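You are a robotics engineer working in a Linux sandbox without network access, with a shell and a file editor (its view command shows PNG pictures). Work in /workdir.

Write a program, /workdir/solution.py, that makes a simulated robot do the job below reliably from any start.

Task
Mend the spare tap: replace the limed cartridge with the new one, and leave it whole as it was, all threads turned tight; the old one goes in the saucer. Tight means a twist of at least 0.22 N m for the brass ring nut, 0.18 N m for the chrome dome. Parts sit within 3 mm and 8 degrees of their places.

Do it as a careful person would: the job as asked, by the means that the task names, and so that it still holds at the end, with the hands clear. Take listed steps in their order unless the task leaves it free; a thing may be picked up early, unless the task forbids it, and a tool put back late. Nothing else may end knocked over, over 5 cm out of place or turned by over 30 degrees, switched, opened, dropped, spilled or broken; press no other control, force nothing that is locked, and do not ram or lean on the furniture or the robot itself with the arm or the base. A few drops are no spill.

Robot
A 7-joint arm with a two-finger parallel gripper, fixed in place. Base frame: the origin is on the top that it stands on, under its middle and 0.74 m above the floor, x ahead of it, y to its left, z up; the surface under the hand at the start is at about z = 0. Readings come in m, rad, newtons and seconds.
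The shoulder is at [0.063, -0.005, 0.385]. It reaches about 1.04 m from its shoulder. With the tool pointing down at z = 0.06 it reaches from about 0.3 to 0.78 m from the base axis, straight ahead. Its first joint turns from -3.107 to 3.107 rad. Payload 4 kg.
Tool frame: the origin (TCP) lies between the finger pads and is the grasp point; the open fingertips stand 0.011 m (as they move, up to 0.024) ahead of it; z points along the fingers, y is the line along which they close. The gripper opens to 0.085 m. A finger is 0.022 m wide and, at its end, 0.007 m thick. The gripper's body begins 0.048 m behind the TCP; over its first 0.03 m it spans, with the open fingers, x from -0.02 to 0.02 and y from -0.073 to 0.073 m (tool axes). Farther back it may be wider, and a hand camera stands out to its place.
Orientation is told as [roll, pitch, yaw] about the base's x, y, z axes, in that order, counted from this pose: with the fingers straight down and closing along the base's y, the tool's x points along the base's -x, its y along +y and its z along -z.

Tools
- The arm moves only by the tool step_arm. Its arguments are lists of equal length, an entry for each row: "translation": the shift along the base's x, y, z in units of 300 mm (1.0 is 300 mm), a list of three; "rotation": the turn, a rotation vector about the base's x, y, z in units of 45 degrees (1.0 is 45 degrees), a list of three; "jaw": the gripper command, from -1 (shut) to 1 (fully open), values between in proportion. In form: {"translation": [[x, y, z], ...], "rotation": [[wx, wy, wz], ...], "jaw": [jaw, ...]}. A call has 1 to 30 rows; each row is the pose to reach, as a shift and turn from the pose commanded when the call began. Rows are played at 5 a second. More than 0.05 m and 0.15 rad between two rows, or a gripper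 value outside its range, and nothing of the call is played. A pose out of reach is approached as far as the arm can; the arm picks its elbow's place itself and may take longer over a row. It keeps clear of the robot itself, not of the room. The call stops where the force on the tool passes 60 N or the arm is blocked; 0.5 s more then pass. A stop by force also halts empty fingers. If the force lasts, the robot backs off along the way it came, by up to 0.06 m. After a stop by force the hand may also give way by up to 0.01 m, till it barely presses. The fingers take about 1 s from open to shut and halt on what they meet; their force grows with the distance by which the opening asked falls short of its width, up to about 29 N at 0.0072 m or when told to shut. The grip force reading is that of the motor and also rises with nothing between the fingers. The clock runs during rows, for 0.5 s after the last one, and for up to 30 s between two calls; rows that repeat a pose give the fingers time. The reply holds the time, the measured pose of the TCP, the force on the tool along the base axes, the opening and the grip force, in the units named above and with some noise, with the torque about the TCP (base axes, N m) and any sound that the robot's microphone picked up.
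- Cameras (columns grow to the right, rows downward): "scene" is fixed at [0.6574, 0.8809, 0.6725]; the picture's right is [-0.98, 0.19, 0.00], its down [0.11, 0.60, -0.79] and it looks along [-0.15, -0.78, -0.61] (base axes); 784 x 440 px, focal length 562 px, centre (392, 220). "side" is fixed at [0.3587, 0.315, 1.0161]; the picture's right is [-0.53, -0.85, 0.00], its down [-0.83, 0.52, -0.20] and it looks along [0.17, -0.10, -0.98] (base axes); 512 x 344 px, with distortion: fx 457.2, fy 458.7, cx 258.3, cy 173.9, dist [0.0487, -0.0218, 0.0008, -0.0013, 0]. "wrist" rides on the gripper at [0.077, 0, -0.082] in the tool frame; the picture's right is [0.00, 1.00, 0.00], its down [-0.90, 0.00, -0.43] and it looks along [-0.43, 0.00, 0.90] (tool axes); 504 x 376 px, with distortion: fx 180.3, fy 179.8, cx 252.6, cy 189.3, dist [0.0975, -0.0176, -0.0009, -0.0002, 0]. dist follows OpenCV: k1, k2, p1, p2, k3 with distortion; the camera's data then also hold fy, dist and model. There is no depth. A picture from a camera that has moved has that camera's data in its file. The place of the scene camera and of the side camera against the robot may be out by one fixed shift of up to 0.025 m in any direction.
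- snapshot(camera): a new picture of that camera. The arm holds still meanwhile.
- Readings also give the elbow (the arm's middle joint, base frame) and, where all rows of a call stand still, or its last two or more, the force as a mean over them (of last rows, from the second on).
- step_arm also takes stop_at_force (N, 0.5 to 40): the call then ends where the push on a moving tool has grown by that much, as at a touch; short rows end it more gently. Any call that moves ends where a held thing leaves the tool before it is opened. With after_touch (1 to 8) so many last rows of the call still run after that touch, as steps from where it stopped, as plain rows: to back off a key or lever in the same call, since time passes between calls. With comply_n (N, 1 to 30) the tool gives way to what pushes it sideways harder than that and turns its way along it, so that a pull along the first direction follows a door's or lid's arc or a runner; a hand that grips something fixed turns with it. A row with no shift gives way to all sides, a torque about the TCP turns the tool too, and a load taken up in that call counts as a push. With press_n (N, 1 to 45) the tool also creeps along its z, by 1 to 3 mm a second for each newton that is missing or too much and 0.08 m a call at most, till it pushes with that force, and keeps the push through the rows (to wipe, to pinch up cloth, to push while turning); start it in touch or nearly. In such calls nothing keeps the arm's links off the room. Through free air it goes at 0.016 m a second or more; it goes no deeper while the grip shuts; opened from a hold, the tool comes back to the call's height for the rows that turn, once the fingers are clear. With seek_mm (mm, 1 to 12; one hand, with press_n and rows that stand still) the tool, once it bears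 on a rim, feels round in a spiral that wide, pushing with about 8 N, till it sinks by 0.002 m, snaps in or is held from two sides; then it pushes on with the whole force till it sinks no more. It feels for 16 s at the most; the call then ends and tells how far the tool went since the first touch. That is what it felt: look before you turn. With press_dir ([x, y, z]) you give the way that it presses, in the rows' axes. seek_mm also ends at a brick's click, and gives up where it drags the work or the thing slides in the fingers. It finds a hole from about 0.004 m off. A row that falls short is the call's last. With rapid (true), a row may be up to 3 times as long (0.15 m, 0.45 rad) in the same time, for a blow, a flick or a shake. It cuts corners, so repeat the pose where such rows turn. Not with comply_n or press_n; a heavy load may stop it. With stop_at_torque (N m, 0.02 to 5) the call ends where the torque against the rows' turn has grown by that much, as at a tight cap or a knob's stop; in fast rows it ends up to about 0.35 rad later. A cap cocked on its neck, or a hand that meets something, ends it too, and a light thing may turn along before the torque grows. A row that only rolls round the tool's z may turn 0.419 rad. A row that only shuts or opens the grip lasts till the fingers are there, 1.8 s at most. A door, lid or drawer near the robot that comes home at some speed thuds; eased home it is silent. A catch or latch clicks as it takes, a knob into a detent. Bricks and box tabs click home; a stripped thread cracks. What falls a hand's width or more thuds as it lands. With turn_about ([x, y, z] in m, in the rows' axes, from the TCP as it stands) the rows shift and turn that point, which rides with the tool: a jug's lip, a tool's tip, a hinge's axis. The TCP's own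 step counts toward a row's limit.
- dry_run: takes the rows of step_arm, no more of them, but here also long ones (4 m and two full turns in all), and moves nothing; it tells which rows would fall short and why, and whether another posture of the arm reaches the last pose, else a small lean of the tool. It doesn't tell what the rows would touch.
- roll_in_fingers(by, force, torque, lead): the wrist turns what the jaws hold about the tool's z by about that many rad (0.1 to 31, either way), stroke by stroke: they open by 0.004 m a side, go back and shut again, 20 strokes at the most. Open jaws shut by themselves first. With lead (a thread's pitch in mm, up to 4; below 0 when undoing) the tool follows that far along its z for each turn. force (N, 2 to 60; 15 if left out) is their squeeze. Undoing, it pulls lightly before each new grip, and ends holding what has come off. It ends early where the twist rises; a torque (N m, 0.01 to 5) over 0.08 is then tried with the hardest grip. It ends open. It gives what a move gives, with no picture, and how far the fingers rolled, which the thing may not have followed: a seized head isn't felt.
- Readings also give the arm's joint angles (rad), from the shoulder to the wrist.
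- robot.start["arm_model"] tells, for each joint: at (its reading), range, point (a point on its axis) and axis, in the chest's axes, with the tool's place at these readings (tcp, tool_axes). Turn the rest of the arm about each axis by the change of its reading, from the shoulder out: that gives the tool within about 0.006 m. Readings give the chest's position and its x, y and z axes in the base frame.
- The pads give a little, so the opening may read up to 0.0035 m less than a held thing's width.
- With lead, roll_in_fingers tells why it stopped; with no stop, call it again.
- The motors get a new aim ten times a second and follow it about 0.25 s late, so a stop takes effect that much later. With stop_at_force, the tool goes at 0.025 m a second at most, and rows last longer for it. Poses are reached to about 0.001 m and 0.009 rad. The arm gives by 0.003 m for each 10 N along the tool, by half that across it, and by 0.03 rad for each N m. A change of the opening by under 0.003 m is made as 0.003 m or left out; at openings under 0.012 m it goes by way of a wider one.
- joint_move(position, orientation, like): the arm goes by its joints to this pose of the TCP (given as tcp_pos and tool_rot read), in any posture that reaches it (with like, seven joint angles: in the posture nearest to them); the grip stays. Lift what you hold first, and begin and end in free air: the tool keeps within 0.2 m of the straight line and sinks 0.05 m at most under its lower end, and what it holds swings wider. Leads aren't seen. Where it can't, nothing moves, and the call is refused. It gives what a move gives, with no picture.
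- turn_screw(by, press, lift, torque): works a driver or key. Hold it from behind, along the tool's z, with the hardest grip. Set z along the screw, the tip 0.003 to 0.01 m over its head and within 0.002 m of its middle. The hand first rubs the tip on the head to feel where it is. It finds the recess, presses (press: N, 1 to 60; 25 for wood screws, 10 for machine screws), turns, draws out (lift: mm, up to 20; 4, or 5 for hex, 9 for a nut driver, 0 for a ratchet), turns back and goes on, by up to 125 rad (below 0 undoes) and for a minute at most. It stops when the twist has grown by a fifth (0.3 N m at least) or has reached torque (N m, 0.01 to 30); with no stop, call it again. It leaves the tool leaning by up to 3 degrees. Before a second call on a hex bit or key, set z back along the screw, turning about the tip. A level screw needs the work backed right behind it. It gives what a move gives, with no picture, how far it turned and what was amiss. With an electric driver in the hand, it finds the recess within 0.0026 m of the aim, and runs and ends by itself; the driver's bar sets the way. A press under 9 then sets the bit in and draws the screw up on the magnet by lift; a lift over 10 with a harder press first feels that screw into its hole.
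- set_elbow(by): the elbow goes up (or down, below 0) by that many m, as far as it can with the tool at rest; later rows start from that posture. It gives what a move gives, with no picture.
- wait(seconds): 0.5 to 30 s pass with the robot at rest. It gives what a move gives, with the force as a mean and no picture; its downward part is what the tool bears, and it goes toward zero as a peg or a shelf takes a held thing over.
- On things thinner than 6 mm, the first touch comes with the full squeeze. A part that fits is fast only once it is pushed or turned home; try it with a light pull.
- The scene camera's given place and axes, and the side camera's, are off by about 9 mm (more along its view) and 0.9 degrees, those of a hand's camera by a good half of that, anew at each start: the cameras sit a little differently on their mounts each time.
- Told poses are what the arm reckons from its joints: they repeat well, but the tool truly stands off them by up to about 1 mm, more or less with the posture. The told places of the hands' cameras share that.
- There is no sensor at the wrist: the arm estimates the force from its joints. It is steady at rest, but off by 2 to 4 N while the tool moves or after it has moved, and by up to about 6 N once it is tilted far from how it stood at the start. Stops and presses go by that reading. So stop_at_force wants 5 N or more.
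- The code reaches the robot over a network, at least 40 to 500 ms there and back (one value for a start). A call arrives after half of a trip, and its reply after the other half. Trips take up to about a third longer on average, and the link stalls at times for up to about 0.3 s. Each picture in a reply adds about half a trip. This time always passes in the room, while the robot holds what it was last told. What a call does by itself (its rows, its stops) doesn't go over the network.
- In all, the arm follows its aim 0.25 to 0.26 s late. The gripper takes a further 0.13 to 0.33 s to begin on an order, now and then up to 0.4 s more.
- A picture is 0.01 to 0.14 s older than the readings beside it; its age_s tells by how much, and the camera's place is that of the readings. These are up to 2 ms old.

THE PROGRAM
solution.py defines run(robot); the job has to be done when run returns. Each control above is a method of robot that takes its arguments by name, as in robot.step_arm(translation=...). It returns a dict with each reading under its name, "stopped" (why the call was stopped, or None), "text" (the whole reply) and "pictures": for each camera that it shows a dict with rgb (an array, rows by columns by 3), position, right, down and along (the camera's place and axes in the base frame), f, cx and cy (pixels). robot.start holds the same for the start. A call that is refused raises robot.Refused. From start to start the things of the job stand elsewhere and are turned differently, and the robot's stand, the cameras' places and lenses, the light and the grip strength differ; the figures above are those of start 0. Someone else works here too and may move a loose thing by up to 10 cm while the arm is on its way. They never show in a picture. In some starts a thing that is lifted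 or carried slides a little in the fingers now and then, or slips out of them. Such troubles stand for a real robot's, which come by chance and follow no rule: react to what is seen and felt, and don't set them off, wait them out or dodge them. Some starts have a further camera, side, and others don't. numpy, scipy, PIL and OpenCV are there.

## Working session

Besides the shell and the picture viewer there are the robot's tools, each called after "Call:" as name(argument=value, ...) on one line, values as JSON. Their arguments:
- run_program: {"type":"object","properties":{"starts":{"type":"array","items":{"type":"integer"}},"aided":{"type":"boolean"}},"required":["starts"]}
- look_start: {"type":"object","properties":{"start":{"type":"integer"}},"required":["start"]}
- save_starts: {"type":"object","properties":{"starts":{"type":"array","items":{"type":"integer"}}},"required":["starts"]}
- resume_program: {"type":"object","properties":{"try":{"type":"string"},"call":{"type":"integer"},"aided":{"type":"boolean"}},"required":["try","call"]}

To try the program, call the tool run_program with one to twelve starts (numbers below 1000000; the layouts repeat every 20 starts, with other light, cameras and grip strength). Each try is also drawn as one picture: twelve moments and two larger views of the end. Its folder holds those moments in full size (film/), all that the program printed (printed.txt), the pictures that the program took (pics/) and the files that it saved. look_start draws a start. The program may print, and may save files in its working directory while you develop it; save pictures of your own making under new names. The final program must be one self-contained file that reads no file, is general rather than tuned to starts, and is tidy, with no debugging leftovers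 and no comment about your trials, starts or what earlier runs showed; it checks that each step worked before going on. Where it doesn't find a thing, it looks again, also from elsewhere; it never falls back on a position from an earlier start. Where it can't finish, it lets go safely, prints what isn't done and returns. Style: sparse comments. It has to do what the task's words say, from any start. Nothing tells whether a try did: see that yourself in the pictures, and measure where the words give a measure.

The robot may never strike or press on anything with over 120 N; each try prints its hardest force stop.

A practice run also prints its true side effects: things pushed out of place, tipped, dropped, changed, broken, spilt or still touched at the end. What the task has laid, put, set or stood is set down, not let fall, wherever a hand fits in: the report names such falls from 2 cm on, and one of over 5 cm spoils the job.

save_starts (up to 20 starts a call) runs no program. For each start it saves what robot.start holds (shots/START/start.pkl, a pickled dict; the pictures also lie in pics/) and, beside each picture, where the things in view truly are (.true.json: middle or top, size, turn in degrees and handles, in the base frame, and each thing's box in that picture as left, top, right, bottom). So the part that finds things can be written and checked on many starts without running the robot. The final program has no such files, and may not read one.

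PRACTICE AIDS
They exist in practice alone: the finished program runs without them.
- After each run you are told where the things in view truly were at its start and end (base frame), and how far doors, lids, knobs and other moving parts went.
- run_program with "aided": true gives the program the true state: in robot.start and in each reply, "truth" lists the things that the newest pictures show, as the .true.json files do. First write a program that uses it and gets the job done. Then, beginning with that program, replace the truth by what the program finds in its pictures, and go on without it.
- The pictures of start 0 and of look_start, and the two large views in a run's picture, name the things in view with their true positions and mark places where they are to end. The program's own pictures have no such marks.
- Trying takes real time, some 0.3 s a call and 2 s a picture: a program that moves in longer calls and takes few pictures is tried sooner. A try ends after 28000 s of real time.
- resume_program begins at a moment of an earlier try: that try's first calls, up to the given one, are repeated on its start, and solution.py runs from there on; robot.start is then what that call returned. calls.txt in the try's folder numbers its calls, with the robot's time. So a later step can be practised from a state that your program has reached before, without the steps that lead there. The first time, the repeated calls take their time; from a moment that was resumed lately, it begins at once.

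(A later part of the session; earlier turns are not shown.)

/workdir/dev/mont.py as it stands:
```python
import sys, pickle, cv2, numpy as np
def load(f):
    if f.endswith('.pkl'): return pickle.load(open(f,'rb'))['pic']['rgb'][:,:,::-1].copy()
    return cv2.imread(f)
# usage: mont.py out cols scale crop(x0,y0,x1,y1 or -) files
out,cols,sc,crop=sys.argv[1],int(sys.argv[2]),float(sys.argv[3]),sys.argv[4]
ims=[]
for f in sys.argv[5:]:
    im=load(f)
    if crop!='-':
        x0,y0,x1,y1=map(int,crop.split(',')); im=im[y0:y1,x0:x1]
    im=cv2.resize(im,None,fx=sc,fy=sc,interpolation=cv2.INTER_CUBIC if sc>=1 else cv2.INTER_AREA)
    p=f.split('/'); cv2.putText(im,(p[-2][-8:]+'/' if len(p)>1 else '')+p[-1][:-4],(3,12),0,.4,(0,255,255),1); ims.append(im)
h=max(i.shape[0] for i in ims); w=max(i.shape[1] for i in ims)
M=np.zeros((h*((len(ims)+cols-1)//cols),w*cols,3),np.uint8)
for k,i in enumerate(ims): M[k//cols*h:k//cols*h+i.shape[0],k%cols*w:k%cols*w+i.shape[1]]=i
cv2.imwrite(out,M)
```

View /tmp/a.png

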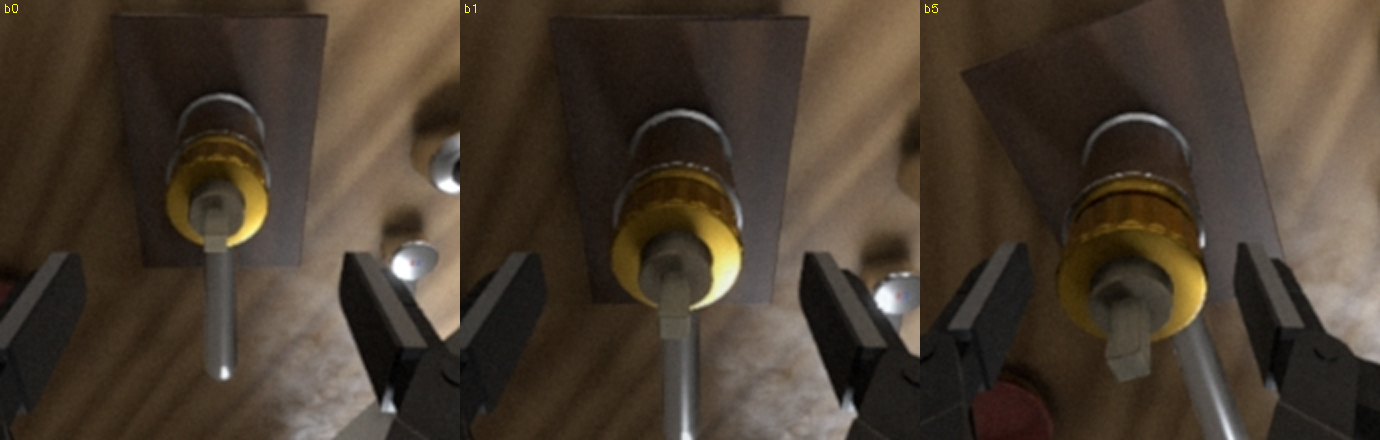

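```bash
cd /workdir; cat > dev/lib0.py <<'EOF'
import numpy as np, pickle, cv2, time
from scipy.spatial.transform import Rotation as Rot
np.set_printoptions(precision=4, suppress=True, linewidth=200)
R0 = np.diag([-1., 1, -1]); PI = np.pi
Z = lambda z: np.array([0, 0, z])
def wrap(a): return (a + PI) % (2 * PI) - PI
def Rz(a): return Rot.from_rotvec([0, 0, a]).as_matrix()
def az(p): return np.arctan2(p[1], p[0] - .06)
class Arm:
    def __init__(s, robot):
        s.r = robot; s.n = 0; s.truth = {}
        s.take(robot.start); s.sync(); s.jaw = 1. if s.o['gripper_force'] < 5 else -1.
    def take(s, o, name=None):
        s.o = o
        for t in o.get('truth', []) or []: s.truth[t['name']] = t
        if 'tcp_pos' in o:
            s.p = np.array(o['tcp_pos']); s.R = Rot.from_euler('xyz', o['tool_rot']).as_matrix() @ R0
            s.gap = o['finger_gap']; s.F = np.array(o['contact_force']); s.q = np.array(o['joint angles'])
        if name: print(name, 't', o.get('time'), s.p, 'rot', o['tool_rot'], 'F', o.get('mean force', s.F), 'T', o.get('torque'), 'gap', s.gap, 'q7', s.q[6], (o.get('stopped') or '')[:60], extra(o))
        return o
    def sync(s): s.cp, s.cR = s.p.copy(), s.R.copy()
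    def go(s, p=None, yaw=None, jaw=None, step=.045, rstep=.14, hold=1, name='go', turn=None, **kw):
        p = s.cp if p is None else np.array(p, float)
        M = s.cR @ R0; y0 = np.arctan2(M[1, 0] - M[0, 1], M[0, 0] + M[1, 1])
        if jaw is not None: s.jaw = jaw
        if turn is None:
            turn = 0
            if yaw is not None:
                psi0 = s.q[6] + wrap(y0 - az(s.cp) - PI - s.q[6])
                turn = wrap(yaw - az(p) - PI) - psi0 + wrap(az(p) - az(s.cp))
        tilt = Rot.from_matrix(Rz(y0).T @ M).as_rotvec()
        p0 = s.cp.copy(); d = p - p0
        if np.linalg.norm(d) < 1e-6 and np.linalg.norm(tilt) < 1e-6: rstep *= 2.8
        n = max(1, int(np.ceil(max(np.linalg.norm(d) / step, np.hypot(turn, np.linalg.norm(tilt)) / rstep))))
        fr = [(i + 1) / n for i in range(n)] + [1.] * hold
        m = min(30, int(3 / (abs(turn) / n + 1e-9)))
        while fr:
            k = len(fr) if len(fr) <= m else min(m, len(fr) - hold - 1)
            part, fr = fr[:k], fr[k:]
            P = [p0 + d * f for f in part]; R = [Rz(y0 + turn * f) @ Rot.from_rotvec(tilt * (1 - f)).as_matrix() @ R0 for f in part]
            o = s.r.step_arm(translation=[list((x - s.cp) / .3) for x in P], rotation=[list(Rot.from_matrix(x @ s.cR.T).as_rotvec() / (PI / 4)) for x in R], jaw=[s.jaw] * len(part), **kw)
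            s.take(o, name)
            if 'out of reach' in o['text'] or 'passed its limit' in o['text']: raise RuntimeError(o['text'])
            if o['stopped'] or 'press_n' in kw or 'comply_n' in kw:
                s.sync(); return o
            s.cp, s.cR = P[-1], R[-1]
        return o
    def snap(s, name, cam='wrist'):
        o = s.r.snapshot(camera=cam); s.take(o)
        pic = o['pictures'][cam]
        pickle.dump(dict(pic=pic, p=s.p, R=s.R, truth=dict(s.truth), gap=s.gap), open('%s.pkl' % name, 'wb'))
        return pic
def extra(o):
    skip = ('time', 'tcp_pos', 'tool_rot', 'contact_force', 'torque:', 'finger_gap', 'gripper_force', 'joint', 'elbow', 'chest', 'stopped', 'mean force')
    return ' // '.join(l for l in o['text'].split('\n') if not l.startswith(skip) and l != o.get('stopped'))
def tr(a, *names):
    for k, t in a.truth.items():
        if any(n in k for n in names): print('    T', k, t.get('centre'), t['yaw'], t.get('tilt'), t.get('foot_top_z'))
def roll(a, **kw):
    o = a.r.roll_in_fingers(**kw); a.take(o, 'roll'); a.sync(); print('   ', o['stopped']); return o
EOF
cat dev/lib0.py > solution.py; cat >> solution.py <<'EOF'
def run(robot):
    t0 = time.time()
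    a = Arm(robot)
    c = np.array([.498, .193, 0])
    yaw = np.radians(74 + 180)
    def put(P):
        a.go(c + Z(.22), name=None); a.go(P + Z(.22), yaw, name=None); a.go(P + Z(.05), name=None)
        a.go(P + Z(.0), stop_at_force=5)
        a.go(jaw=1, hold=4, name=None); a.go(P + Z(.06), name=None); a.snap('put%d' % a.n); a.n += 1
        a.go(P + Z(.22), name=None)
    put(np.array([.33, .27, 0]))
    a.go(c + Z(.22)); a.go(c + Z(.16)); a.snap('b1')
    a.go(c + Z(.144)); 
    for i in range(4):
        o = roll(a, by=-25, force=30, lead=-1.5); a.snap('b5'); tr(a, 'nut', 'body')
        if o['stopped']: break
    put(np.array([.31, .17, 0])); tr(a, 'nut')
    a.go(c + Z(.22)); a.go(c + Z(.16)); a.snap('c1')
    a.go(c + Z(.152)); a.go(jaw=-1, hold=6); a.snap('c2')
    for i in range(4):
        a.go(a.cp + Z(.002), hold=2)
    a.go(c + Z(.2)); a.snap('c3')
    put(np.array([.55, .42, 0])); tr(a, 'limed')
    a.go(c + Z(.22))
    a.go(c + Z(.155)); a.snap('d1')
    a.go(c + Z(.155) + .06 * np.array([np.cos(yaw), np.sin(yaw), 0])); a.snap('d2')
    a.go(c + Z(.155))
    a.go(c + Z(.155), yaw + np.pi / 2); a.snap('d3')
    a.go(c + Z(.155), yaw + np.pi); a.snap('d4')
    a.go(c + Z(.155), yaw)
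    a.go(c + Z(.22))
    print(time.time() - t0)
EOF
```

```text
(no output)
```

Call:
resume_program(try="003_start0", call=34, aided=true)

```text
start 0: the program ran to its end; ended at 323 s after 58 calls; force stops 0; side effects: none; picture: runs/005_start0/film.png
truly, at the start (base frame, m): spare tap body middle [0.511, 0.238, 0.067], turned -106.0 degrees; new cartridge middle [0.401, 0.024, 0.033], turned -150.0 degrees; chrome dome middle [0.498, 0.193, 0.137], turned -106.0 degrees; chrome lever middle [0.508, 0.228, 0.173], turned -106.0 degrees; scrap top [0.772, 0.331, 0.005], turned -108.0 degrees; spare tap leaflet middle [0.585, -0.141, 0.133], turned -146.0 degrees
truly, at the end (base frame, m): spare tap body middle [0.511, 0.238, 0.067], turned -106.0 degrees; new cartridge middle [0.401, 0.024, 0.033], turned -150.0 degrees; brass ring nut middle [0.55, 0.421, 0.01], turned 53.0 degrees; chrome dome middle [0.33, 0.27, 0.019], turned -105.0 degrees; chrome lever middle [0.38, 0.396, 0.016], turned -106.0 degrees; limed cartridge middle [0.498, 0.192, 0.139], turned -106.0 degrees; scrap top [0.772, 0.331, 0.005], turned -108.0 degrees; spare tap leaflet middle [0.585, -0.141, 0.133], turned -146.0 degrees; saucer middle [0.772, 0.331, 0.011], turned -108.0 degrees
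0.1599] rot [-0.005, 0.002, -1.85] F [-0.2 -0.4 -0.9] T [0.17, 0.15, -0.12] gap 0.085 q7 0.571  
go t 279.5 [0.4974 0.1931 0.1518] rot [-0.005, 0.002, -1.85] F [-0.6  0.6 -2.6] T [-0.3, 0.01, 0.0] gap 0.085 q7 0.564  
go t 282.4 [0.4983 0.1927 0.1523] rot [-0.003, 0.004, -1.85] F [-0.35, 0.2, -2.37] T [-0.26, 0.08, -0.02] gap 0.0479 q7 0.564  
go t 284.0 [0.4983 0.1927 0.1523] rot [-0.003, 0.004, -1.85] F [0.12, 0.4, -4.95] T [-0.23, 0.05, 0.0] gap 0.0479 q7 0.564  
go t 285.3 [0.4981 0.1928 0.1553] rot [-0.002, 0.004, -1.85] F [-0.67, -0.22, -3.73] T [-0.13, -0.04, -0.05] gap 0.0479 q7 0.565  
go t 286.6 [0.4982 0.1928 0.1577] rot [-0.002, 0.004, -1.85] F [-0.39, -0.54, -3.48] T [-0.06, 0.11, -0.09] gap 0.0479 q7 0.567  
go t 287.9 [0.4981 0.1929 0.1595] rot [-0.003, 0.004, -1.85] F [0.08, -0.02, -3.7] T [-0.16, 0.14, -0.09] gap 0.0479 q7 0.567  
go t 289.0 [0.4976 0.193  0.2002] rot [-0.002, 0.004, -1.852] F [-0.9 -0.4 -3.8] T [-0.17, -0.09, -0.14] gap 0.0479 q7 0.595  
go t 296.5 [0.5501 0.4203 0.0239] rot [-0.002, 0.004, -1.85] F [-0.6 -0.9  0.3] T [-0.24, 0.08, 0.05] gap 0.0475 q7 0.394 stopped in row 2: the force on the tool changed by as much a 
    T limed cartridge [0.498, 0.192, 0.139] -106.0 0 [0.106, 0.172]
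go t 303.6 [0.4982 0.1923 0.2209] rot [-0.002, -0.002, -1.85] F [ 0.1 -0.1 -2.1] T [-0.23, 0.25, -0.11] gap 0.085 q7 0.632  
go t 304.9 [0.4977 0.193  0.1552] rot [-0.002, -0.005, -1.85] F [ 0.6  0.3 -1. ] T [-0.11, 0.22, -0.02] gap 0.085 q7 0.586  
go t 306.5 [0.4813 0.1346 0.1554] rot [-0.002, -0.004, -1.85] F [ 0.1  0.8 -2. ] T [-0.21, 0.21, -0.05] gap 0.085 q7 0.665  
go t 308.1 [0.4984 0.193  0.1552] rot [-0.002, -0.005, -1.85] F [-1.1 -0.7 -1.1] T [0.0, -0.11, 0.21] gap 0.085 q7 0.588  
go t 310.2 [0.4987 0.1925 0.1549] rot [-0.002, -0.005, -0.276] F [ 0.1 -0.3 -1.8] T [-0.24, 0.13, 0.1] gap 0.085 q7 1.585  
go t 313.4 [0.4982 0.1931 0.1544] rot [0.002, -0.002, 3.105] F [-0.9 -0.2 -1. ] T [-0.11, -0.1, -0.19] gap 0.085 q7 -0.295  
go t 315.7 [0.4979 0.1932 0.1548] rot [-0.004, -0.001, 1.295] F [-1.3 -0.2 -1.4] T [-0.08, 0.0, -0.08] gap 0.085 q7 -1.471  
go t 319.3 [0.4969 0.1927 0.155 ] rot [0.0, -0.005, -2.201] F [ 0.3 -0.2 -1.7] T [-0.1, 0.07, -0.08] gap 0.085 q7 -0.147  
go t 321.2 [0.4974 0.1926 0.1555] rot [-0.002, -0.004, -1.847] F [-1.1 -0.8 -2.7] T [0.01, 0.13, -0.03] gap 0.085 q7 0.077  
go t 322.5 [0.4977 0.1932 0.2205] rot [0.0, -0.002, -1.847] F [-1.1 -0.7 -1.9] T [0.07, -0.06, -0.06] gap 0.085 q7 0.147  
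82.50796461105347
```

```bash
cd /workdir/runs/005_start0; head -24 printed.txt | cut -c1-260;  python3 ../../dev/mont.py /tmp/a.png 4 2 150,100,350,320 put0.pkl put1.pkl put2.pkl c1.pkl c2.pkl c3.pkl d1.pkl d2.pkl d3.pkl d4.pkl b1.pkl b5.pkl
```

```text
go t 131.9 [0.3301 0.2697 0.0268] rot [0.002, 0.0, -1.845] F [-0.3 -0.5  0.8] T [0.02, 0.26, -0.28] gap 0.0529 q7 0.058 stopped in row 2: the force on the tool changed by as much a 
go t 138.8 [0.4981 0.1926 0.2196] rot [0.0, 0.0, -1.845] F [-0.3  0.1 -2.8] T [-0.19, 0.23, -0.13] gap 0.0853 q7 0.632  
go t 140.1 [0.4975 0.1935 0.1596] rot [0.0, 0.0, -1.845] F [-0.8 -0.6 -0.9] T [0.08, -0.13, 0.01] gap 0.0853 q7 0.59  
go t 141.5 [0.4978 0.193  0.1436] rot [0.0, 0.0, -1.845] F [-0.6 -1.  -0.7] T [-0.09, -0.05, 0.01] gap 0.0853 q7 0.581  
roll t 203.8 [0.4982 0.1933 0.1457] rot [0.005, 0.003, 0.948] F [-0.99, -0.39, -2.01] T [0.04, 0.0, -0.15] gap 0.0709 q7 2.902  fingers rolled: -12.217 // strokes: 5
    None
    T spare tap body [0.511, 0.238, 0.067] -106.0 0 [0.0, 0.134]
    T brass ring nut [0.498, 0.193, 0.136] -126.0 0 [0.127, 0.146]
roll t 258.9 [0.4984 0.1931 0.1526] rot [0.004, 0.007, 0.946] F [-0.6 -0.9 -3.3] T [0.05, 0.13, 0.04] gap 0.0475 q7 2.911 it has come off its thread and is still held fingers rolled: -9.425 // strokes: 4
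    it has come off its thread and is still held
    T spare tap body [0.511, 0.238, 0.067] -106.0 0 [0.0, 0.134]
    T brass ring nut [0.499, 0.193, 0.14] 54.0 0 [0.13, 0.15]
go t 269.8 [0.31   0.17   0.0108] rot [0.004, -0.002, -1.85] F [ 1.6 -1.2  1. ] T [0.14, 0.18, -0.18] gap 0.0853 q7 0.194 stopped in row 2: the force on the tool changed by as much a 
    T brass ring nut [0.498, 0.193, 0.138] 55.0 0 [0.128, 0.148]
go t 276.7 [0.4985 0.193  0.2197] rot [-0.005, 0.004, -1.85] F [-0.4  0.2 -1.2] T [-0.31, -0.01, 0.0] gap 0.085 q7 0.611  
go t 278.0 [0.4977 0.1925 0.1599] rot [-0.005, 0.002, -1.85] F [-0.2 -0.4 -0.9] T [0.17, 0.15, -0.12] gap 0.085 q7 0.571  
go t 279.5 [0.4974 0.1931 0.1518] rot [-0.005, 0.002, -1.85] F [-0.6  0.6 -2.6] T [-0.3, 0.01, 0.0] gap 0.085 q7 0.564  
go t 282.4 [0.4983 0.1927 0.1523] rot [-0.003, 0.004, -1.85] F [-0.35, 0.2, -2.37] T [-0.26, 0.08, -0.02] gap 0.0479 q7 0.564  
go t 284.0 [0.4983 0.1927 0.1523] rot [-0.003, 0.004, -1.85] F [0.12, 0.4, -4.95] T [-0.23, 0.05, 0.0] gap 0.0479 q7 0.564  
go t 285.3 [0.4981 0.1928 0.1553] rot [-0.002, 0.004, -1.85] F [-0.67, -0.22, -3.73] T [-0.13, -0.04, -0.05] gap 0.0479 q7 0.565  
go t 286.6 [0.4982 0.1928 0.1577] rot [-0.002, 0.004, -1.85] F [-0.39, -0.54, -3.48] T [-0.06, 0.11, -0.09] gap 0.0479 q7 0.567  
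go t 287.9 [0.4981 0.1929 0.1595] rot [-0.003, 0.004, -1.85] F [0.08, -0.02, -3.7] T [-0.16, 0.14, -0.09] gap 0.0479 q7 0.567  
go t 289.0 [0.4976 0.193  0.2002] rot [-0.002, 0.004, -1.852] F [-0.9 -0.4 -3.8] T [-0.17, -0.09, -0.14] gap 0.0479 q7 0.595  
go t 296.5 [0.5501 0.4203 0.0239] rot [-0.002, 0.004, -1.85] F [-0.6 -0.9  0.3] T [-0.24, 0.08, 0.05] gap 0.0475 q7 0.394 stopped in row 2: the force on the tool changed by as much a 
```

View /tmp/a.png

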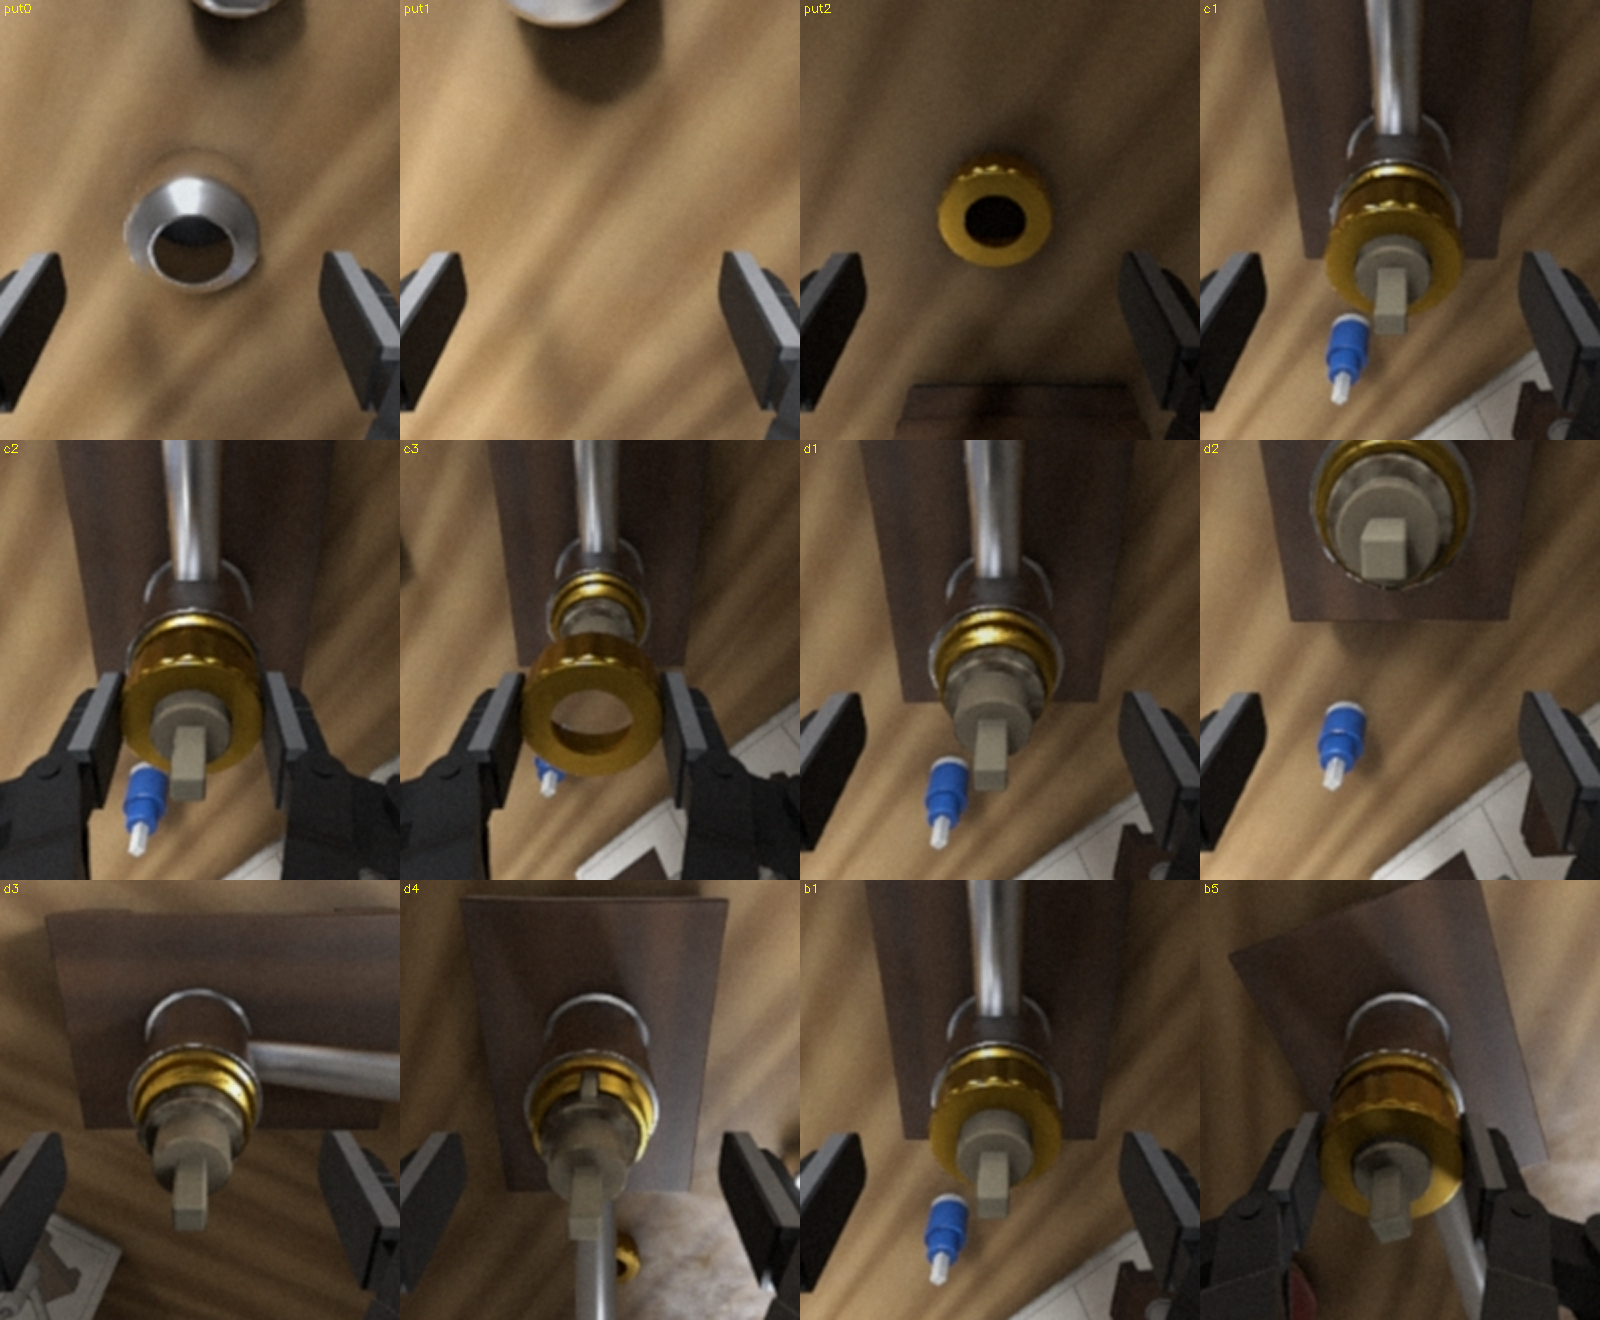

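```bash
cd /workdir; tail -2 runs/005_start0/calls.txt; sed -i "s/a.take(o, 'roll'); a.sync();/a.take(o, 'roll'); a.sync(); a.jaw = -1. if o['gripper_force'] > 5 else a.gap \/ .0425 - 1;/" dev/lib0.py; cat dev/lib0.py > solution.py; cat >> solution.py <<'EOF'
def run(robot):
    a = Arm(robot)
    c = np.array([.498, .193, 0])
    yaw = np.radians(74 + 180)
    def put(P):
        a.go(c + Z(.22), name=None); a.go(P + Z(.22), yaw, name=None); a.go(P + Z(.08), name=None)
        a.go(P + Z(.0), stop_at_force=5)
        a.go(jaw=1, hold=4, name=None); a.go(P + Z(.08), name=None); a.snap('put%d' % a.n); a.n += 1
        a.go(P + Z(.22), name=None)
    a.go(c + Z(.19), yaw, jaw=0)
    a.go(c + Z(.175)); a.go(jaw=-1, hold=6); a.snap('c2')
    for i in range(4):
        a.go(a.cp + Z(.002), hold=2)
    a.go(c + Z(.22)); a.snap('c3')
    put(np.array([.62, .42, 0])); tr(a, 'limed')
    a.go(c + Z(.22))
    a.go(c + Z(.155)); a.snap('d1')
    a.go(c + Z(.155) - .06 * np.array([np.cos(yaw), np.sin(yaw), 0]) * -1); a.snap('d2')
    a.go(c + Z(.22))
    n = np.array([.401, .024, 0])
    a.go(n + Z(.22), np.radians(-150), jaw=0)
    a.go(n + Z(.069)); a.snap('e0'); a.go(jaw=-1, hold=6); a.snap('e1')
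    a.go(n + Z(.22)); a.go(c + Z(.22), yaw); a.snap('e2'); tr(a, 'new')
    a.go(c + Z(.16), stop_at_force=8); a.snap('e3'); tr(a, 'new')
    a.go(press_n=15, hold=10); a.snap('e4'); tr(a, 'new')
    a.go(jaw=1, hold=4); a.snap('e5'); tr(a, 'new', 'body')
    a.go(c + Z(.22))
    P = np.array([.55, .421, 0])
    a.go(P + Z(.22)); a.go(P + Z(.0235)); a.go(jaw=-1, hold=6); a.snap('f0')
    a.go(P + Z(.22)); a.go(c + Z(.22)); a.go(c + Z(.19)); a.snap('f1'); tr(a, 'nut')
    a.go(c + Z(.14), stop_at_force=6); a.snap('f2'); tr(a, 'nut')
    for i in range(4):
        o = roll(a, by=25, force=30, lead=1.5, torque=.3); a.snap('f3'); tr(a, 'nut', 'body')
        if o['stopped']: break
    a.go(jaw=1, hold=2); a.go(c + Z(.22)); a.go(c + Z(.22), yaw)
    P = np.array([.33, .27, 0])
    a.go(P + Z(.22)); a.go(P + Z(.0268)); a.go(jaw=-1, hold=6); a.snap('g0')
    a.go(P + Z(.22)); a.go(c + Z(.22)); a.go(c + Z(.19)); a.snap('g1'); tr(a, 'dome')
    a.go(c + Z(.13), stop_at_force=6); a.snap('g2'); tr(a, 'dome')
    for i in range(4):
        o = roll(a, by=25, force=30, lead=1.5, torque=.25); a.snap('g3'); tr(a, 'dome', 'body')
        if o['stopped']: break
    a.go(jaw=1, hold=2); a.go(c + Z(.22)); a.go(c + Z(.22), yaw)
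    P = np.array([.3698, .3604, 0])
    a.go(P + Z(.22)); a.go(P + Z(.0242)); a.go(jaw=-1, hold=6); a.snap('h0')
    a.go(P + Z(.22)); a.go(c + Z(.22)); a.go(c + Z(.205)); a.snap('h1'); tr(a, 'lever')
    a.go(c + Z(.17), stop_at_force=6); a.snap('h2'); tr(a, 'lever')
    a.go(c + Z(.17), stop_at_force=25); a.snap('h3'); tr(a, 'lever')
    a.go(jaw=1, hold=4); a.go(c + Z(.25)); a.snap('h4'); tr(a, '')
EOF
```

```text
91 321.2 s step_arm
92 322.5 s step_arm
```

Call:
resume_program(try="005_start0", call=92, aided=true)

```text
start 0: the program ran to its end; ended at 592 s after 86 calls; force stops 0; side effects: none; picture: runs/006_start0/film.png
truly, at the start (base frame, m): spare tap body middle [0.511, 0.238, 0.067], turned -106.0 degrees; new cartridge middle [0.401, 0.024, 0.033], turned -150.0 degrees; chrome dome middle [0.498, 0.193, 0.137], turned -106.0 degrees; chrome lever middle [0.508, 0.228, 0.173], turned -106.0 degrees; scrap top [0.772, 0.331, 0.005], turned -108.0 degrees; spare tap leaflet middle [0.585, -0.141, 0.133], turned -146.0 degrees
truly, at the end (base frame, m): spare tap body middle [0.511, 0.238, 0.067], turned -106.0 degrees; new cartridge middle [0.498, 0.192, 0.139], turned -105.0 degrees; chrome dome middle [0.498, 0.193, 0.137], turned -101.0 degrees; chrome lever middle [0.508, 0.228, 0.173], turned -105.0 degrees; limed cartridge middle [0.632, 0.424, 0.033], turned -103.0 degrees; scrap top [0.772, 0.331, 0.005], turned -108.0 degrees; spare tap leaflet middle [0.585, -0.141, 0.133], turned -146.0 degrees; saucer middle [0.772, 0.331, 0.011], turned -108.0 degrees
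me dome [0.498, 0.193, 0.137] -101.0 0 [0.118, 0.156]
go t 567.5 [0.4987 0.1933 0.1468] rot [0.0, 0.004, 2.437] F [0.15, -0.33, -1.64] T [-0.1, 0.1, 0.01] gap 0.085 q7 -0.997  
go t 568.8 [0.4977 0.1925 0.2204] rot [-0.002, 0.004, 2.437] F [-1.3 -1.  -1.8] T [0.02, -0.17, 0.04] gap 0.085 q7 -1.016  
go t 571.0 [0.4983 0.1926 0.2199] rot [0.005, 0.005, -1.852] F [ 0.8 -0.9 -2.8] T [0.07, 0.18, -0.06] gap 0.085 q7 0.056  
go t 573.0 [0.37   0.3603 0.2201] rot [0.0, -0.003, -1.854] F [-0.3  0.4 -1.7] T [-0.05, 0.13, 0.0] gap 0.085 q7 -0.36  
go t 574.9 [0.3698 0.3601 0.0241] rot [0.0, -0.003, -1.854] F [-0.7 -1.4 -1.8] T [0.12, -0.13, 0.01] gap 0.085 q7 -0.562  
go t 578.0 [0.3699 0.3601 0.0244] rot [0.0, -0.002, -1.854] F [-0.87, -1.47, -1.61] T [0.12, -0.15, 0.04] gap 0.0421 q7 -0.562  
go t 580.2 [0.3695 0.3599 0.2202] rot [-0.002, -0.003, -1.854] F [-1.  -0.2 -3.6] T [-0.06, -0.01, -0.01] gap 0.0421 q7 -0.361  
go t 582.3 [0.4983 0.1925 0.2199] rot [-0.002, -0.002, -1.854] F [-1.  -1.  -1.9] T [0.05, 0.03, -0.14] gap 0.0421 q7 0.065  
go t 583.4 [0.4979 0.1928 0.2051] rot [-0.002, -0.002, -1.854] F [-0.7 -0.6 -1.1] T [-0.17, 0.03, -0.16] gap 0.0421 q7 0.051  
    T chrome lever [0.508, 0.228, 0.197] -105.0 0 [0.181, 0.213]
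go t 585.7 [0.4978 0.1935 0.1827] rot [-0.002, -0.002, -1.854] F [-0.6 -0.3 -0.2] T [-0.1, 0.09, -0.06] gap 0.0421 q7 0.033 stopped in row 1: the force on the tool changed by as much a 
    T chrome lever [0.508, 0.228, 0.174] -105.0 0 [0.158, 0.191]
go t 587.4 [0.4977 0.1933 0.1808] rot [0.002, 0.005, -1.852] F [-6.3 -3.1 21.5] T [-0.03, 0.32, -0.11] gap 0.0421 q7 0.028  heard: snap
    T chrome lever [0.508, 0.228, 0.173] -105.0 0 [0.157, 0.189]
go t 590.7 [0.4977 0.1933 0.1807] rot [0.002, 0.005, -1.852] F [-0.04, -0.71, -0.35] T [-0.03, 0.13, -0.08] gap 0.0853 q7 0.03  
go t 592.0 [0.4977 0.1928 0.2504] rot [0.003, 0.005, -1.852] F [-0.1 -0.7 -3. ] T [-0.11, 0.05, 0.11] gap 0.0853 q7 0.101  
    T spare tap body [0.511, 0.238, 0.067] -106.0 0 [0.0, 0.134]
    T new cartridge [0.498, 0.192, 0.139] -105.0 0 [0.106, 0.172]
    T brass ring nut [0.498, 0.193, 0.134] 39.0 0 [0.124, 0.143]
    T chrome dome [0.498, 0.193, 0.137] -101.0 0 [0.118, 0.156]
    T chrome lever [0.508, 0.228, 0.173] -105.0 0 [0.157, 0.189]
    T limed cartridge [0.632, 0.424, 0.033] -103.0 0 [0.0, 0.066]
    T scrap None -108.0 None None
    T spare tap leaflet [0.585, -0.141, 0.133] -146.0 0 [0.0, 0.265]
    T saucer [0.772, 0.331, 0.011] -108.0 0 [0.0, 0.022]
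```

```bash
cd /workdir/runs/006_start0; grep -v "^go.*[0-9]  $" printed.txt | head -48| cut -c1-230;  python3 ../../dev/mont.py /tmp/a.png 4 2 150,110,350,340 c2.pkl c3.pkl d1.pkl d2.pkl e0.pkl e1.pkl e2.pkl e5.pkl f1.pkl g1.pkl h1.pkl h4.pkl
```

```text
go t 341.4 [0.6199 0.4201 0.0683] rot [0.002, 0.0, -1.847] F [-0.5  0.1 -2.1] T [-0.06, 0.06, -0.04] gap 0.0248 q7 0.358 stopped in row 1: the force on the tool changed by as much a 
    T limed cartridge [0.62, 0.419, 0.033] -106.0 0 [0.0, 0.066]
    T new cartridge [0.499, 0.193, 0.185] -106.0 0 [0.151, 0.218]
go t 366.4 [0.4981 0.1929 0.2003] rot [0.005, 0.003, -1.85] F [ 0.4  0.2 -2.4] T [-0.1, 0.1, 0.03] gap 0.0094 q7 0.131 stopped in row 1: the force on the tool changed by as much a 
    T new cartridge [0.498, 0.193, 0.157] -107.0 2 [0.123, 0.191]
    T new cartridge [0.499, 0.193, 0.14] -106.0 3 [0.106, 0.174]
    T spare tap body [0.511, 0.238, 0.067] -106.0 0 [0.0, 0.134]
    T new cartridge [0.498, 0.192, 0.139] -105.0 0 [0.106, 0.172]
    T brass ring nut [0.498, 0.192, 0.171] 55.0 0 [0.161, 0.181]
go t 388.8 [0.4982 0.1941 0.1491] rot [-0.005, -0.002, -1.852] F [ 0.   1.1 -0.8] T [0.06, -0.12, -0.01] gap 0.0479 q7 0.087 stopped in row 2: the force on the tool changed by as much a 
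    T brass ring nut [0.498, 0.193, 0.138] 54.0 0 [0.128, 0.148]
roll t 457.3 [0.4989 0.1935 0.1479] rot [0.01, -0.005, -0.103] F [0.04, -0.04, -1.54] T [-0.07, 0.02, 0.07] gap 0.0709 q7 -2.981  fingers rolled: 17.104 // strokes: 6
    None
    T spare tap body [0.511, 0.238, 0.067] -106.0 0 [0.0, 0.134]
    T brass ring nut [0.498, 0.193, 0.134] 152.0 0 [0.124, 0.144]
roll t 485.5 [0.4992 0.1924 0.148 ] rot [-0.002, -0.014, 2.1] F [-0.3, -0.48, -2.22] T [-0.02, 0.04, 0.08] gap 0.0716 q7 -1.201 the twist at the wrist rose to the torque asked for fingers rolled: 1.658 // strokes: 3
    the twist at the wrist rose to the torque asked for
    T spare tap body [0.511, 0.238, 0.067] -106.0 0 [0.0, 0.134]
    T brass ring nut [0.498, 0.193, 0.134] 39.0 0 [0.124, 0.143]
    T chrome dome [0.498, 0.193, 0.182] -105.0 0 [0.163, 0.202]
go t 506.3 [0.4977 0.1935 0.1476] rot [-0.002, 0.004, -1.846] F [-1.2 -0.5 -0.4] T [-0.09, -0.01, -0.06] gap 0.0529 q7 -0.047 stopped in row 2: the force on the tool changed by as much a 
    T chrome dome [0.498, 0.193, 0.14] -105.0 0 [0.121, 0.159]
roll t 565.8 [0.4988 0.1932 0.1468] rot [-0.004, -0.009, 2.437] F [0.77, -1.55, -1.1] T [-0.01, 0.18, 0.01] gap 0.067 q7 -0.984 the twist at the wrist rose to the torque asked for fingers rolled: 12.392 // strokes: 6
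    the twist at the wrist rose to the torque asked for
    T spare tap body [0.511, 0.238, 0.067] -106.0 0 [0.0, 0.134]
    T chrome dome [0.498, 0.193, 0.137] -101.0 0 [0.118, 0.156]
    T chrome lever [0.508, 0.228, 0.197] -105.0 0 [0.181, 0.213]
go t 585.7 [0.4978 0.1935 0.1827] rot [-0.002, -0.002, -1.854] F [-0.6 -0.3 -0.2] T [-0.1, 0.09, -0.06] gap 0.0421 q7 0.033 stopped in row 1: the force on the tool changed by as much a 
    T chrome lever [0.508, 0.228, 0.174] -105.0 0 [0.158, 0.191]
go t 587.4 [0.4977 0.1933 0.1808] rot [0.002, 0.005, -1.852] F [-6.3 -3.1 21.5] T [-0.03, 0.32, -0.11] gap 0.0421 q7 0.028  heard: snap
    T chrome lever [0.508, 0.228, 0.173] -105.0 0 [0.157, 0.189]
    T spare tap body [0.511, 0.238, 0.067] -106.0 0 [0.0, 0.134]
    T new cartridge [0.498, 0.192, 0.139] -105.0 0 [0.106, 0.172]
    T brass ring nut [0.498, 0.193, 0.134] 39.0 0 [0.124, 0.143]
    T chrome dome [0.498, 0.193, 0.137] -101.0 0 [0.118, 0.156]
    T chrome lever [0.508, 0.228, 0.173] -105.0 0 [0.157, 0.189]
    T limed cartridge [0.632, 0.424, 0.033] -103.0 0 [0.0, 0.066]
    T scrap None -108.0 None None
    T spare tap leaflet [0.585, -0.141, 0.133] -146.0 0 [0.0, 0.265]
    T saucer [0.772, 0.331, 0.011] -108.0 0 [0.0, 0.022]
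```

View /tmp/a.png

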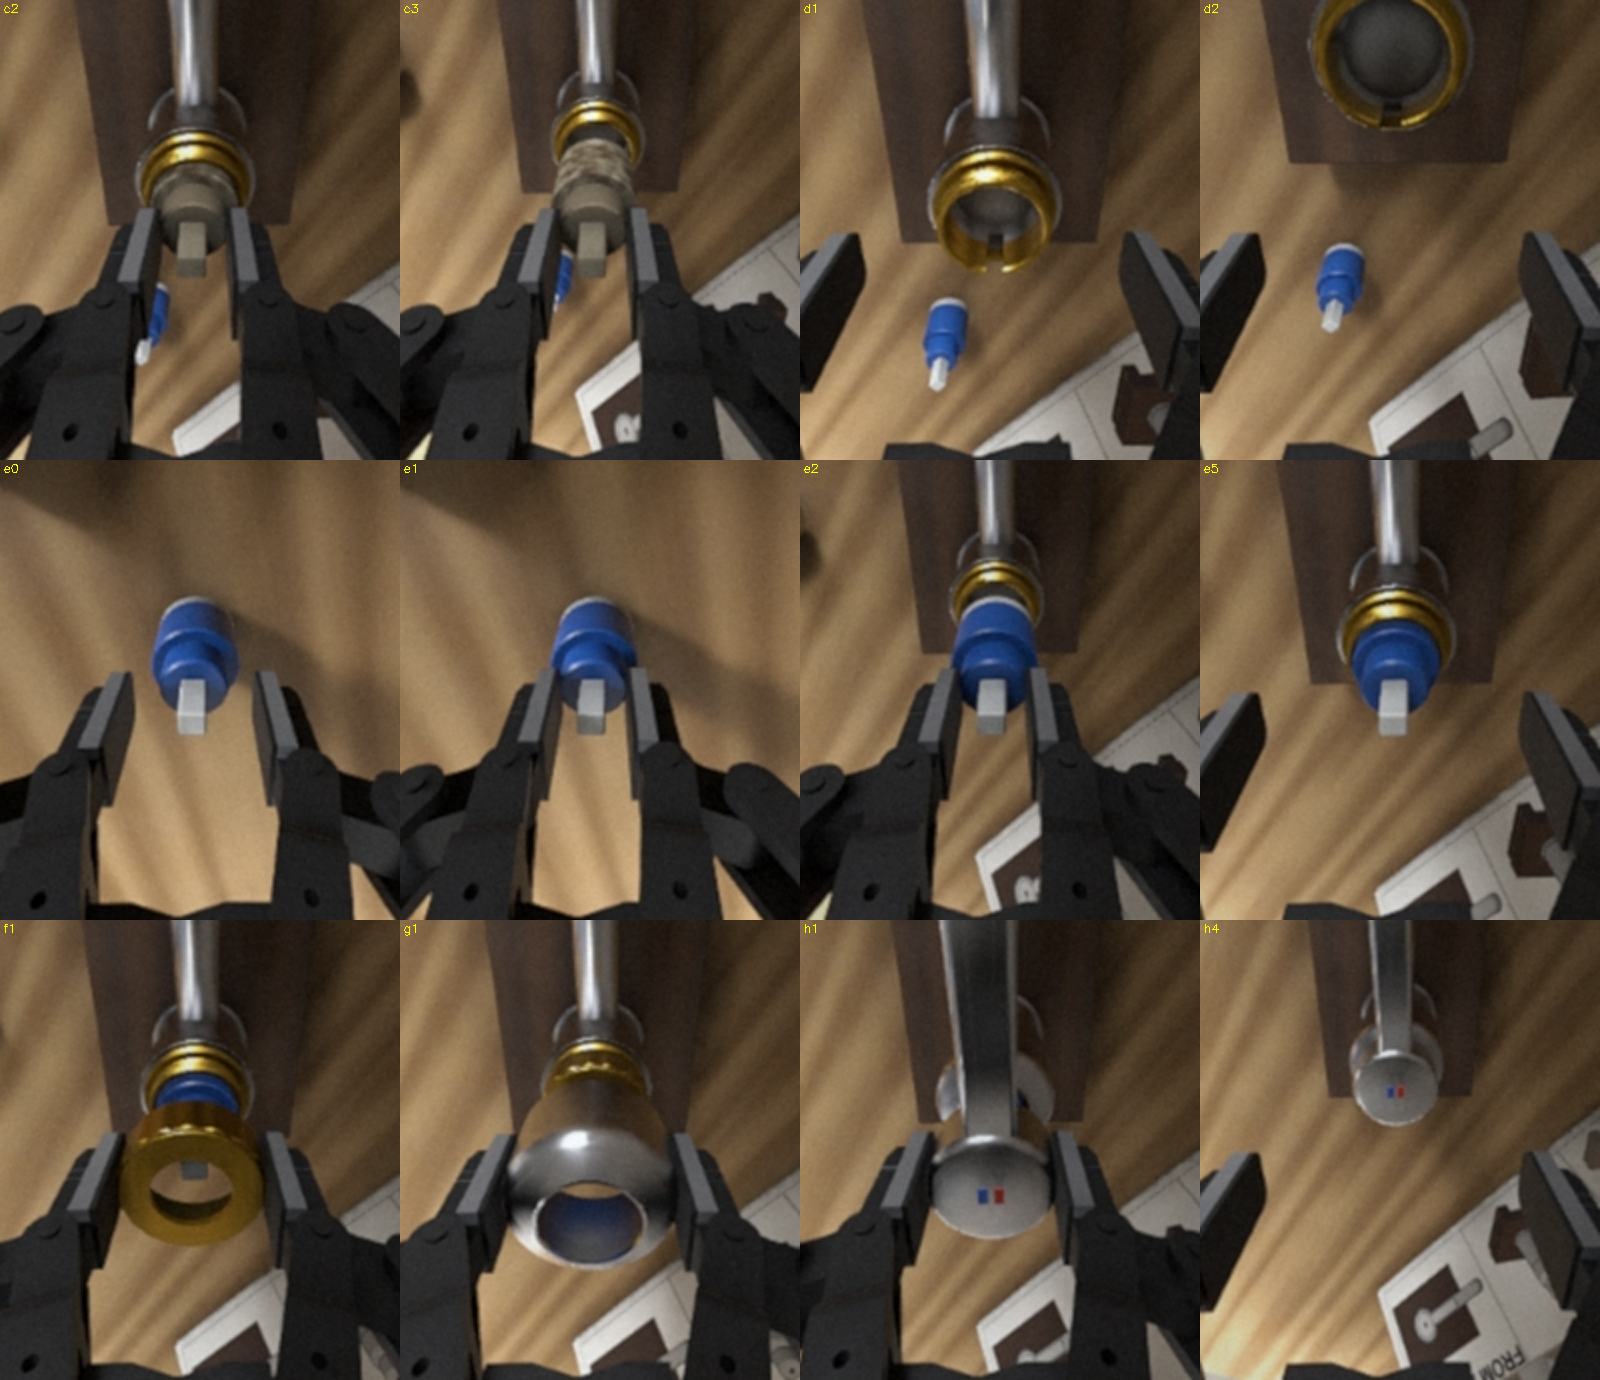

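```bash
cd /workdir; cat > dev/lib1.py <<'EOF'
import numpy as np, pickle, cv2, time
from scipy.spatial.transform import Rotation as Rot
np.set_printoptions(precision=4, suppress=True, linewidth=200)
R0 = np.diag([-1., 1, -1]); PI = np.pi; FLIP = np.diag([1., -1, -1])
Z = lambda z: np.array([0, 0, z])
U = lambda a: np.array([np.cos(a), np.sin(a), 0])
def wrap(a): return (a + PI) % (2 * PI) - PI
def Rz(a): return Rot.from_rotvec([0, 0, a]).as_matrix()
def az(p): return np.arctan2(p[1], p[0] - .06)
def att(h, lean=0.): return Rz(h) @ Rot.from_rotvec([0, -lean, 0]).as_matrix() @ FLIP
class Arm:
    def __init__(s, robot):
        s.r = robot; s.n = 0; s.truth = {}; s.k = 0
        s.take(robot.start); s.sync(); s.jaw = 1. if s.o['gripper_force'] < 5 else -1.
    def take(s, o, name=None):
        s.o = o
        for t in o.get('truth', []) or []:
            old = s.truth.get(t['name']); s.truth[t['name']] = t
        if 'tcp_pos' in o:
            s.p = np.array(o['tcp_pos']); s.R = Rot.from_euler('xyz', o['tool_rot']).as_matrix() @ R0
            s.gap = o['finger_gap']; s.F = np.array(o['contact_force']); s.q = np.array(o['joint angles'])
            if name or extra(o): print(name, 't', o.get('time'), s.p, 'rot', o['tool_rot'], 'F', o.get('mean force', s.F), 'T', o.get('torque'), 'gap', s.gap, 'q7', s.q[6], (o.get('stopped') or '')[:60], extra(o))
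        return o
    def sync(s): s.cp, s.cR = s.p.copy(), s.R.copy()
    def jm(s, p, h, lean=0.):
        R = att(h, lean); a = az(p)
        s.take(s.r.joint_move(position=list(map(float, p)), orientation=list(Rot.from_matrix(R @ R0).as_euler('xyz')), like=[a, .4, 0, 1.4, 0, 1.3, wrap(h - a)]), 'jm'); s.sync(); print(s.q)
    def go(s, p=None, h=None, lean=0., jaw=None, step=.045, rstep=.14, hold=1, name=None, turn=None, **kw):
        p = s.cp if p is None else np.array(p, float)
        h0 = np.arctan2(s.cR[0, 1], -s.cR[1, 1])
        if jaw is not None: s.jaw = jaw
        if turn is None:
            turn = 0
            if h is not None:
                psi0 = s.q[6] + wrap(h0 - az(s.cp) - s.q[6])
                turn = wrap(h - az(p)) - psi0 + wrap(az(p) - az(s.cp))
        t0 = Rot.from_matrix(Rz(h0).T @ s.cR @ FLIP).as_rotvec(); t1 = np.array([0, -lean, 0])
        p0 = s.cp.copy(); d = p - p0
        if np.linalg.norm(d) < 1e-6 and np.linalg.norm(t0) + abs(lean) < 1e-6: rstep *= 2.8
        n = max(1, int(np.ceil(max(np.linalg.norm(d) / step, np.hypot(turn, np.linalg.norm(t1 - t0)) / rstep))))
        fr = [(i + 1) / n for i in range(n)] + [1.] * hold
        m = min(30, int(2.8 / (abs(turn) / n + 1e-9)))
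        while fr:
            k = len(fr) if len(fr) <= m else min(m, len(fr) - hold - 1)
            part, fr = fr[:k], fr[k:]
            P = [p0 + d * f for f in part]; R = [Rz(h0 + turn * f) @ Rot.from_rotvec(t0 + (t1 - t0) * f).as_matrix() @ FLIP for f in part]
            o = s.r.step_arm(translation=[list((x - s.cp) / .3) for x in P], rotation=[list(Rot.from_matrix(x @ s.cR.T).as_rotvec() / (PI / 4)) for x in R], jaw=[s.jaw] * len(part), **kw)
            s.take(o, name)
            if 'out of reach' in o['text'] or 'passed its limit' in o['text']: raise RuntimeError(o['text'])
            if o['stopped'] or 'press_n' in kw or 'comply_n' in kw:
                if o['stopped'] and 'stop_at_force' not in kw: print('STOP', o['stopped'])
                s.sync(); return o
            s.cp, s.cR = P[-1], R[-1]
        return o
    def snap(s, name, cam='wrist'):
        o = s.r.snapshot(camera=cam); s.take(o)
        pic = o['pictures'][cam]; s.seen = {t['name']: t for t in o.get('truth', [])}
        pickle.dump(dict(pic=pic, p=s.p, R=s.R, q=s.q, truth=dict(s.truth), seen=s.seen, gap=s.gap), open('%02d_%s.pkl' % (s.k, name), 'wb')); s.k += 1
        return pic
def extra(o):
    skip = ('time', 'tcp_pos', 'tool_rot', 'contact_force', 'torque:', 'finger_gap', 'gripper_force', 'joint', 'elbow', 'chest', 'stopped', 'mean force')
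    return ' // '.join(l for l in o['text'].split('\n') if not l.startswith(skip) and l != o.get('stopped'))
def tr(a, *names):
    for k, t in a.truth.items():
        if any(n in k for n in names): print('    T', k, t.get('centre'), t['yaw'], t.get('tilt'), t.get('foot_top_z'), '' if k in a.seen else 'UNSEEN')
def roll(a, **kw):
    o = a.r.roll_in_fingers(**kw); a.take(o, 'roll'); a.sync(); a.jaw = -1. if o['gripper_force'] > 5 else a.gap / .0425 - 1; return o
def xy(t): return np.array([*t.get('centre', t.get('top'))[:2], 0.])
EOF
cat dev/lib1.py > solution.py; cat >> solution.py <<'EOF'
def run(robot):
    a = Arm(robot); T = a.truth
    p = a.p.copy(); p[2] = .45
    a.go(p); p[2] = .5
    a.jm(p, az(p), .44); a.snap('v0'); a.snap('s0', 'scene')
    c = xy(T['chrome dome']); h = az(c)
    a.go(c + Z(.42) - .06 * U(h), h, .44); a.snap('v1')
    c = xy(T['chrome dome'])
    a.go(c + Z(.30) - .03 * U(h), h); a.snap('k0')
    c = xy(T['chrome dome'])
    a.go(c + Z(.215)); a.snap('k1')
    a.go(h=h + 2.1); a.snap('k2')
    a.go(c + Z(.28) - .06 * U(h + 2.1)); a.snap('k3')
    a.go(c + Z(.28) - .06 * U(h - 2.1), h - 2.1); a.snap('k4')
    a.go(c + Z(.215)); a.snap('k5')
    a.go(c + Z(.32), h)
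    n = xy(T['new cartridge']); h = az(n)
    a.go(n + Z(.32), h); a.snap('n0')
    a.snap('s1', 'scene')
EOF
```

```text
(no output)
```

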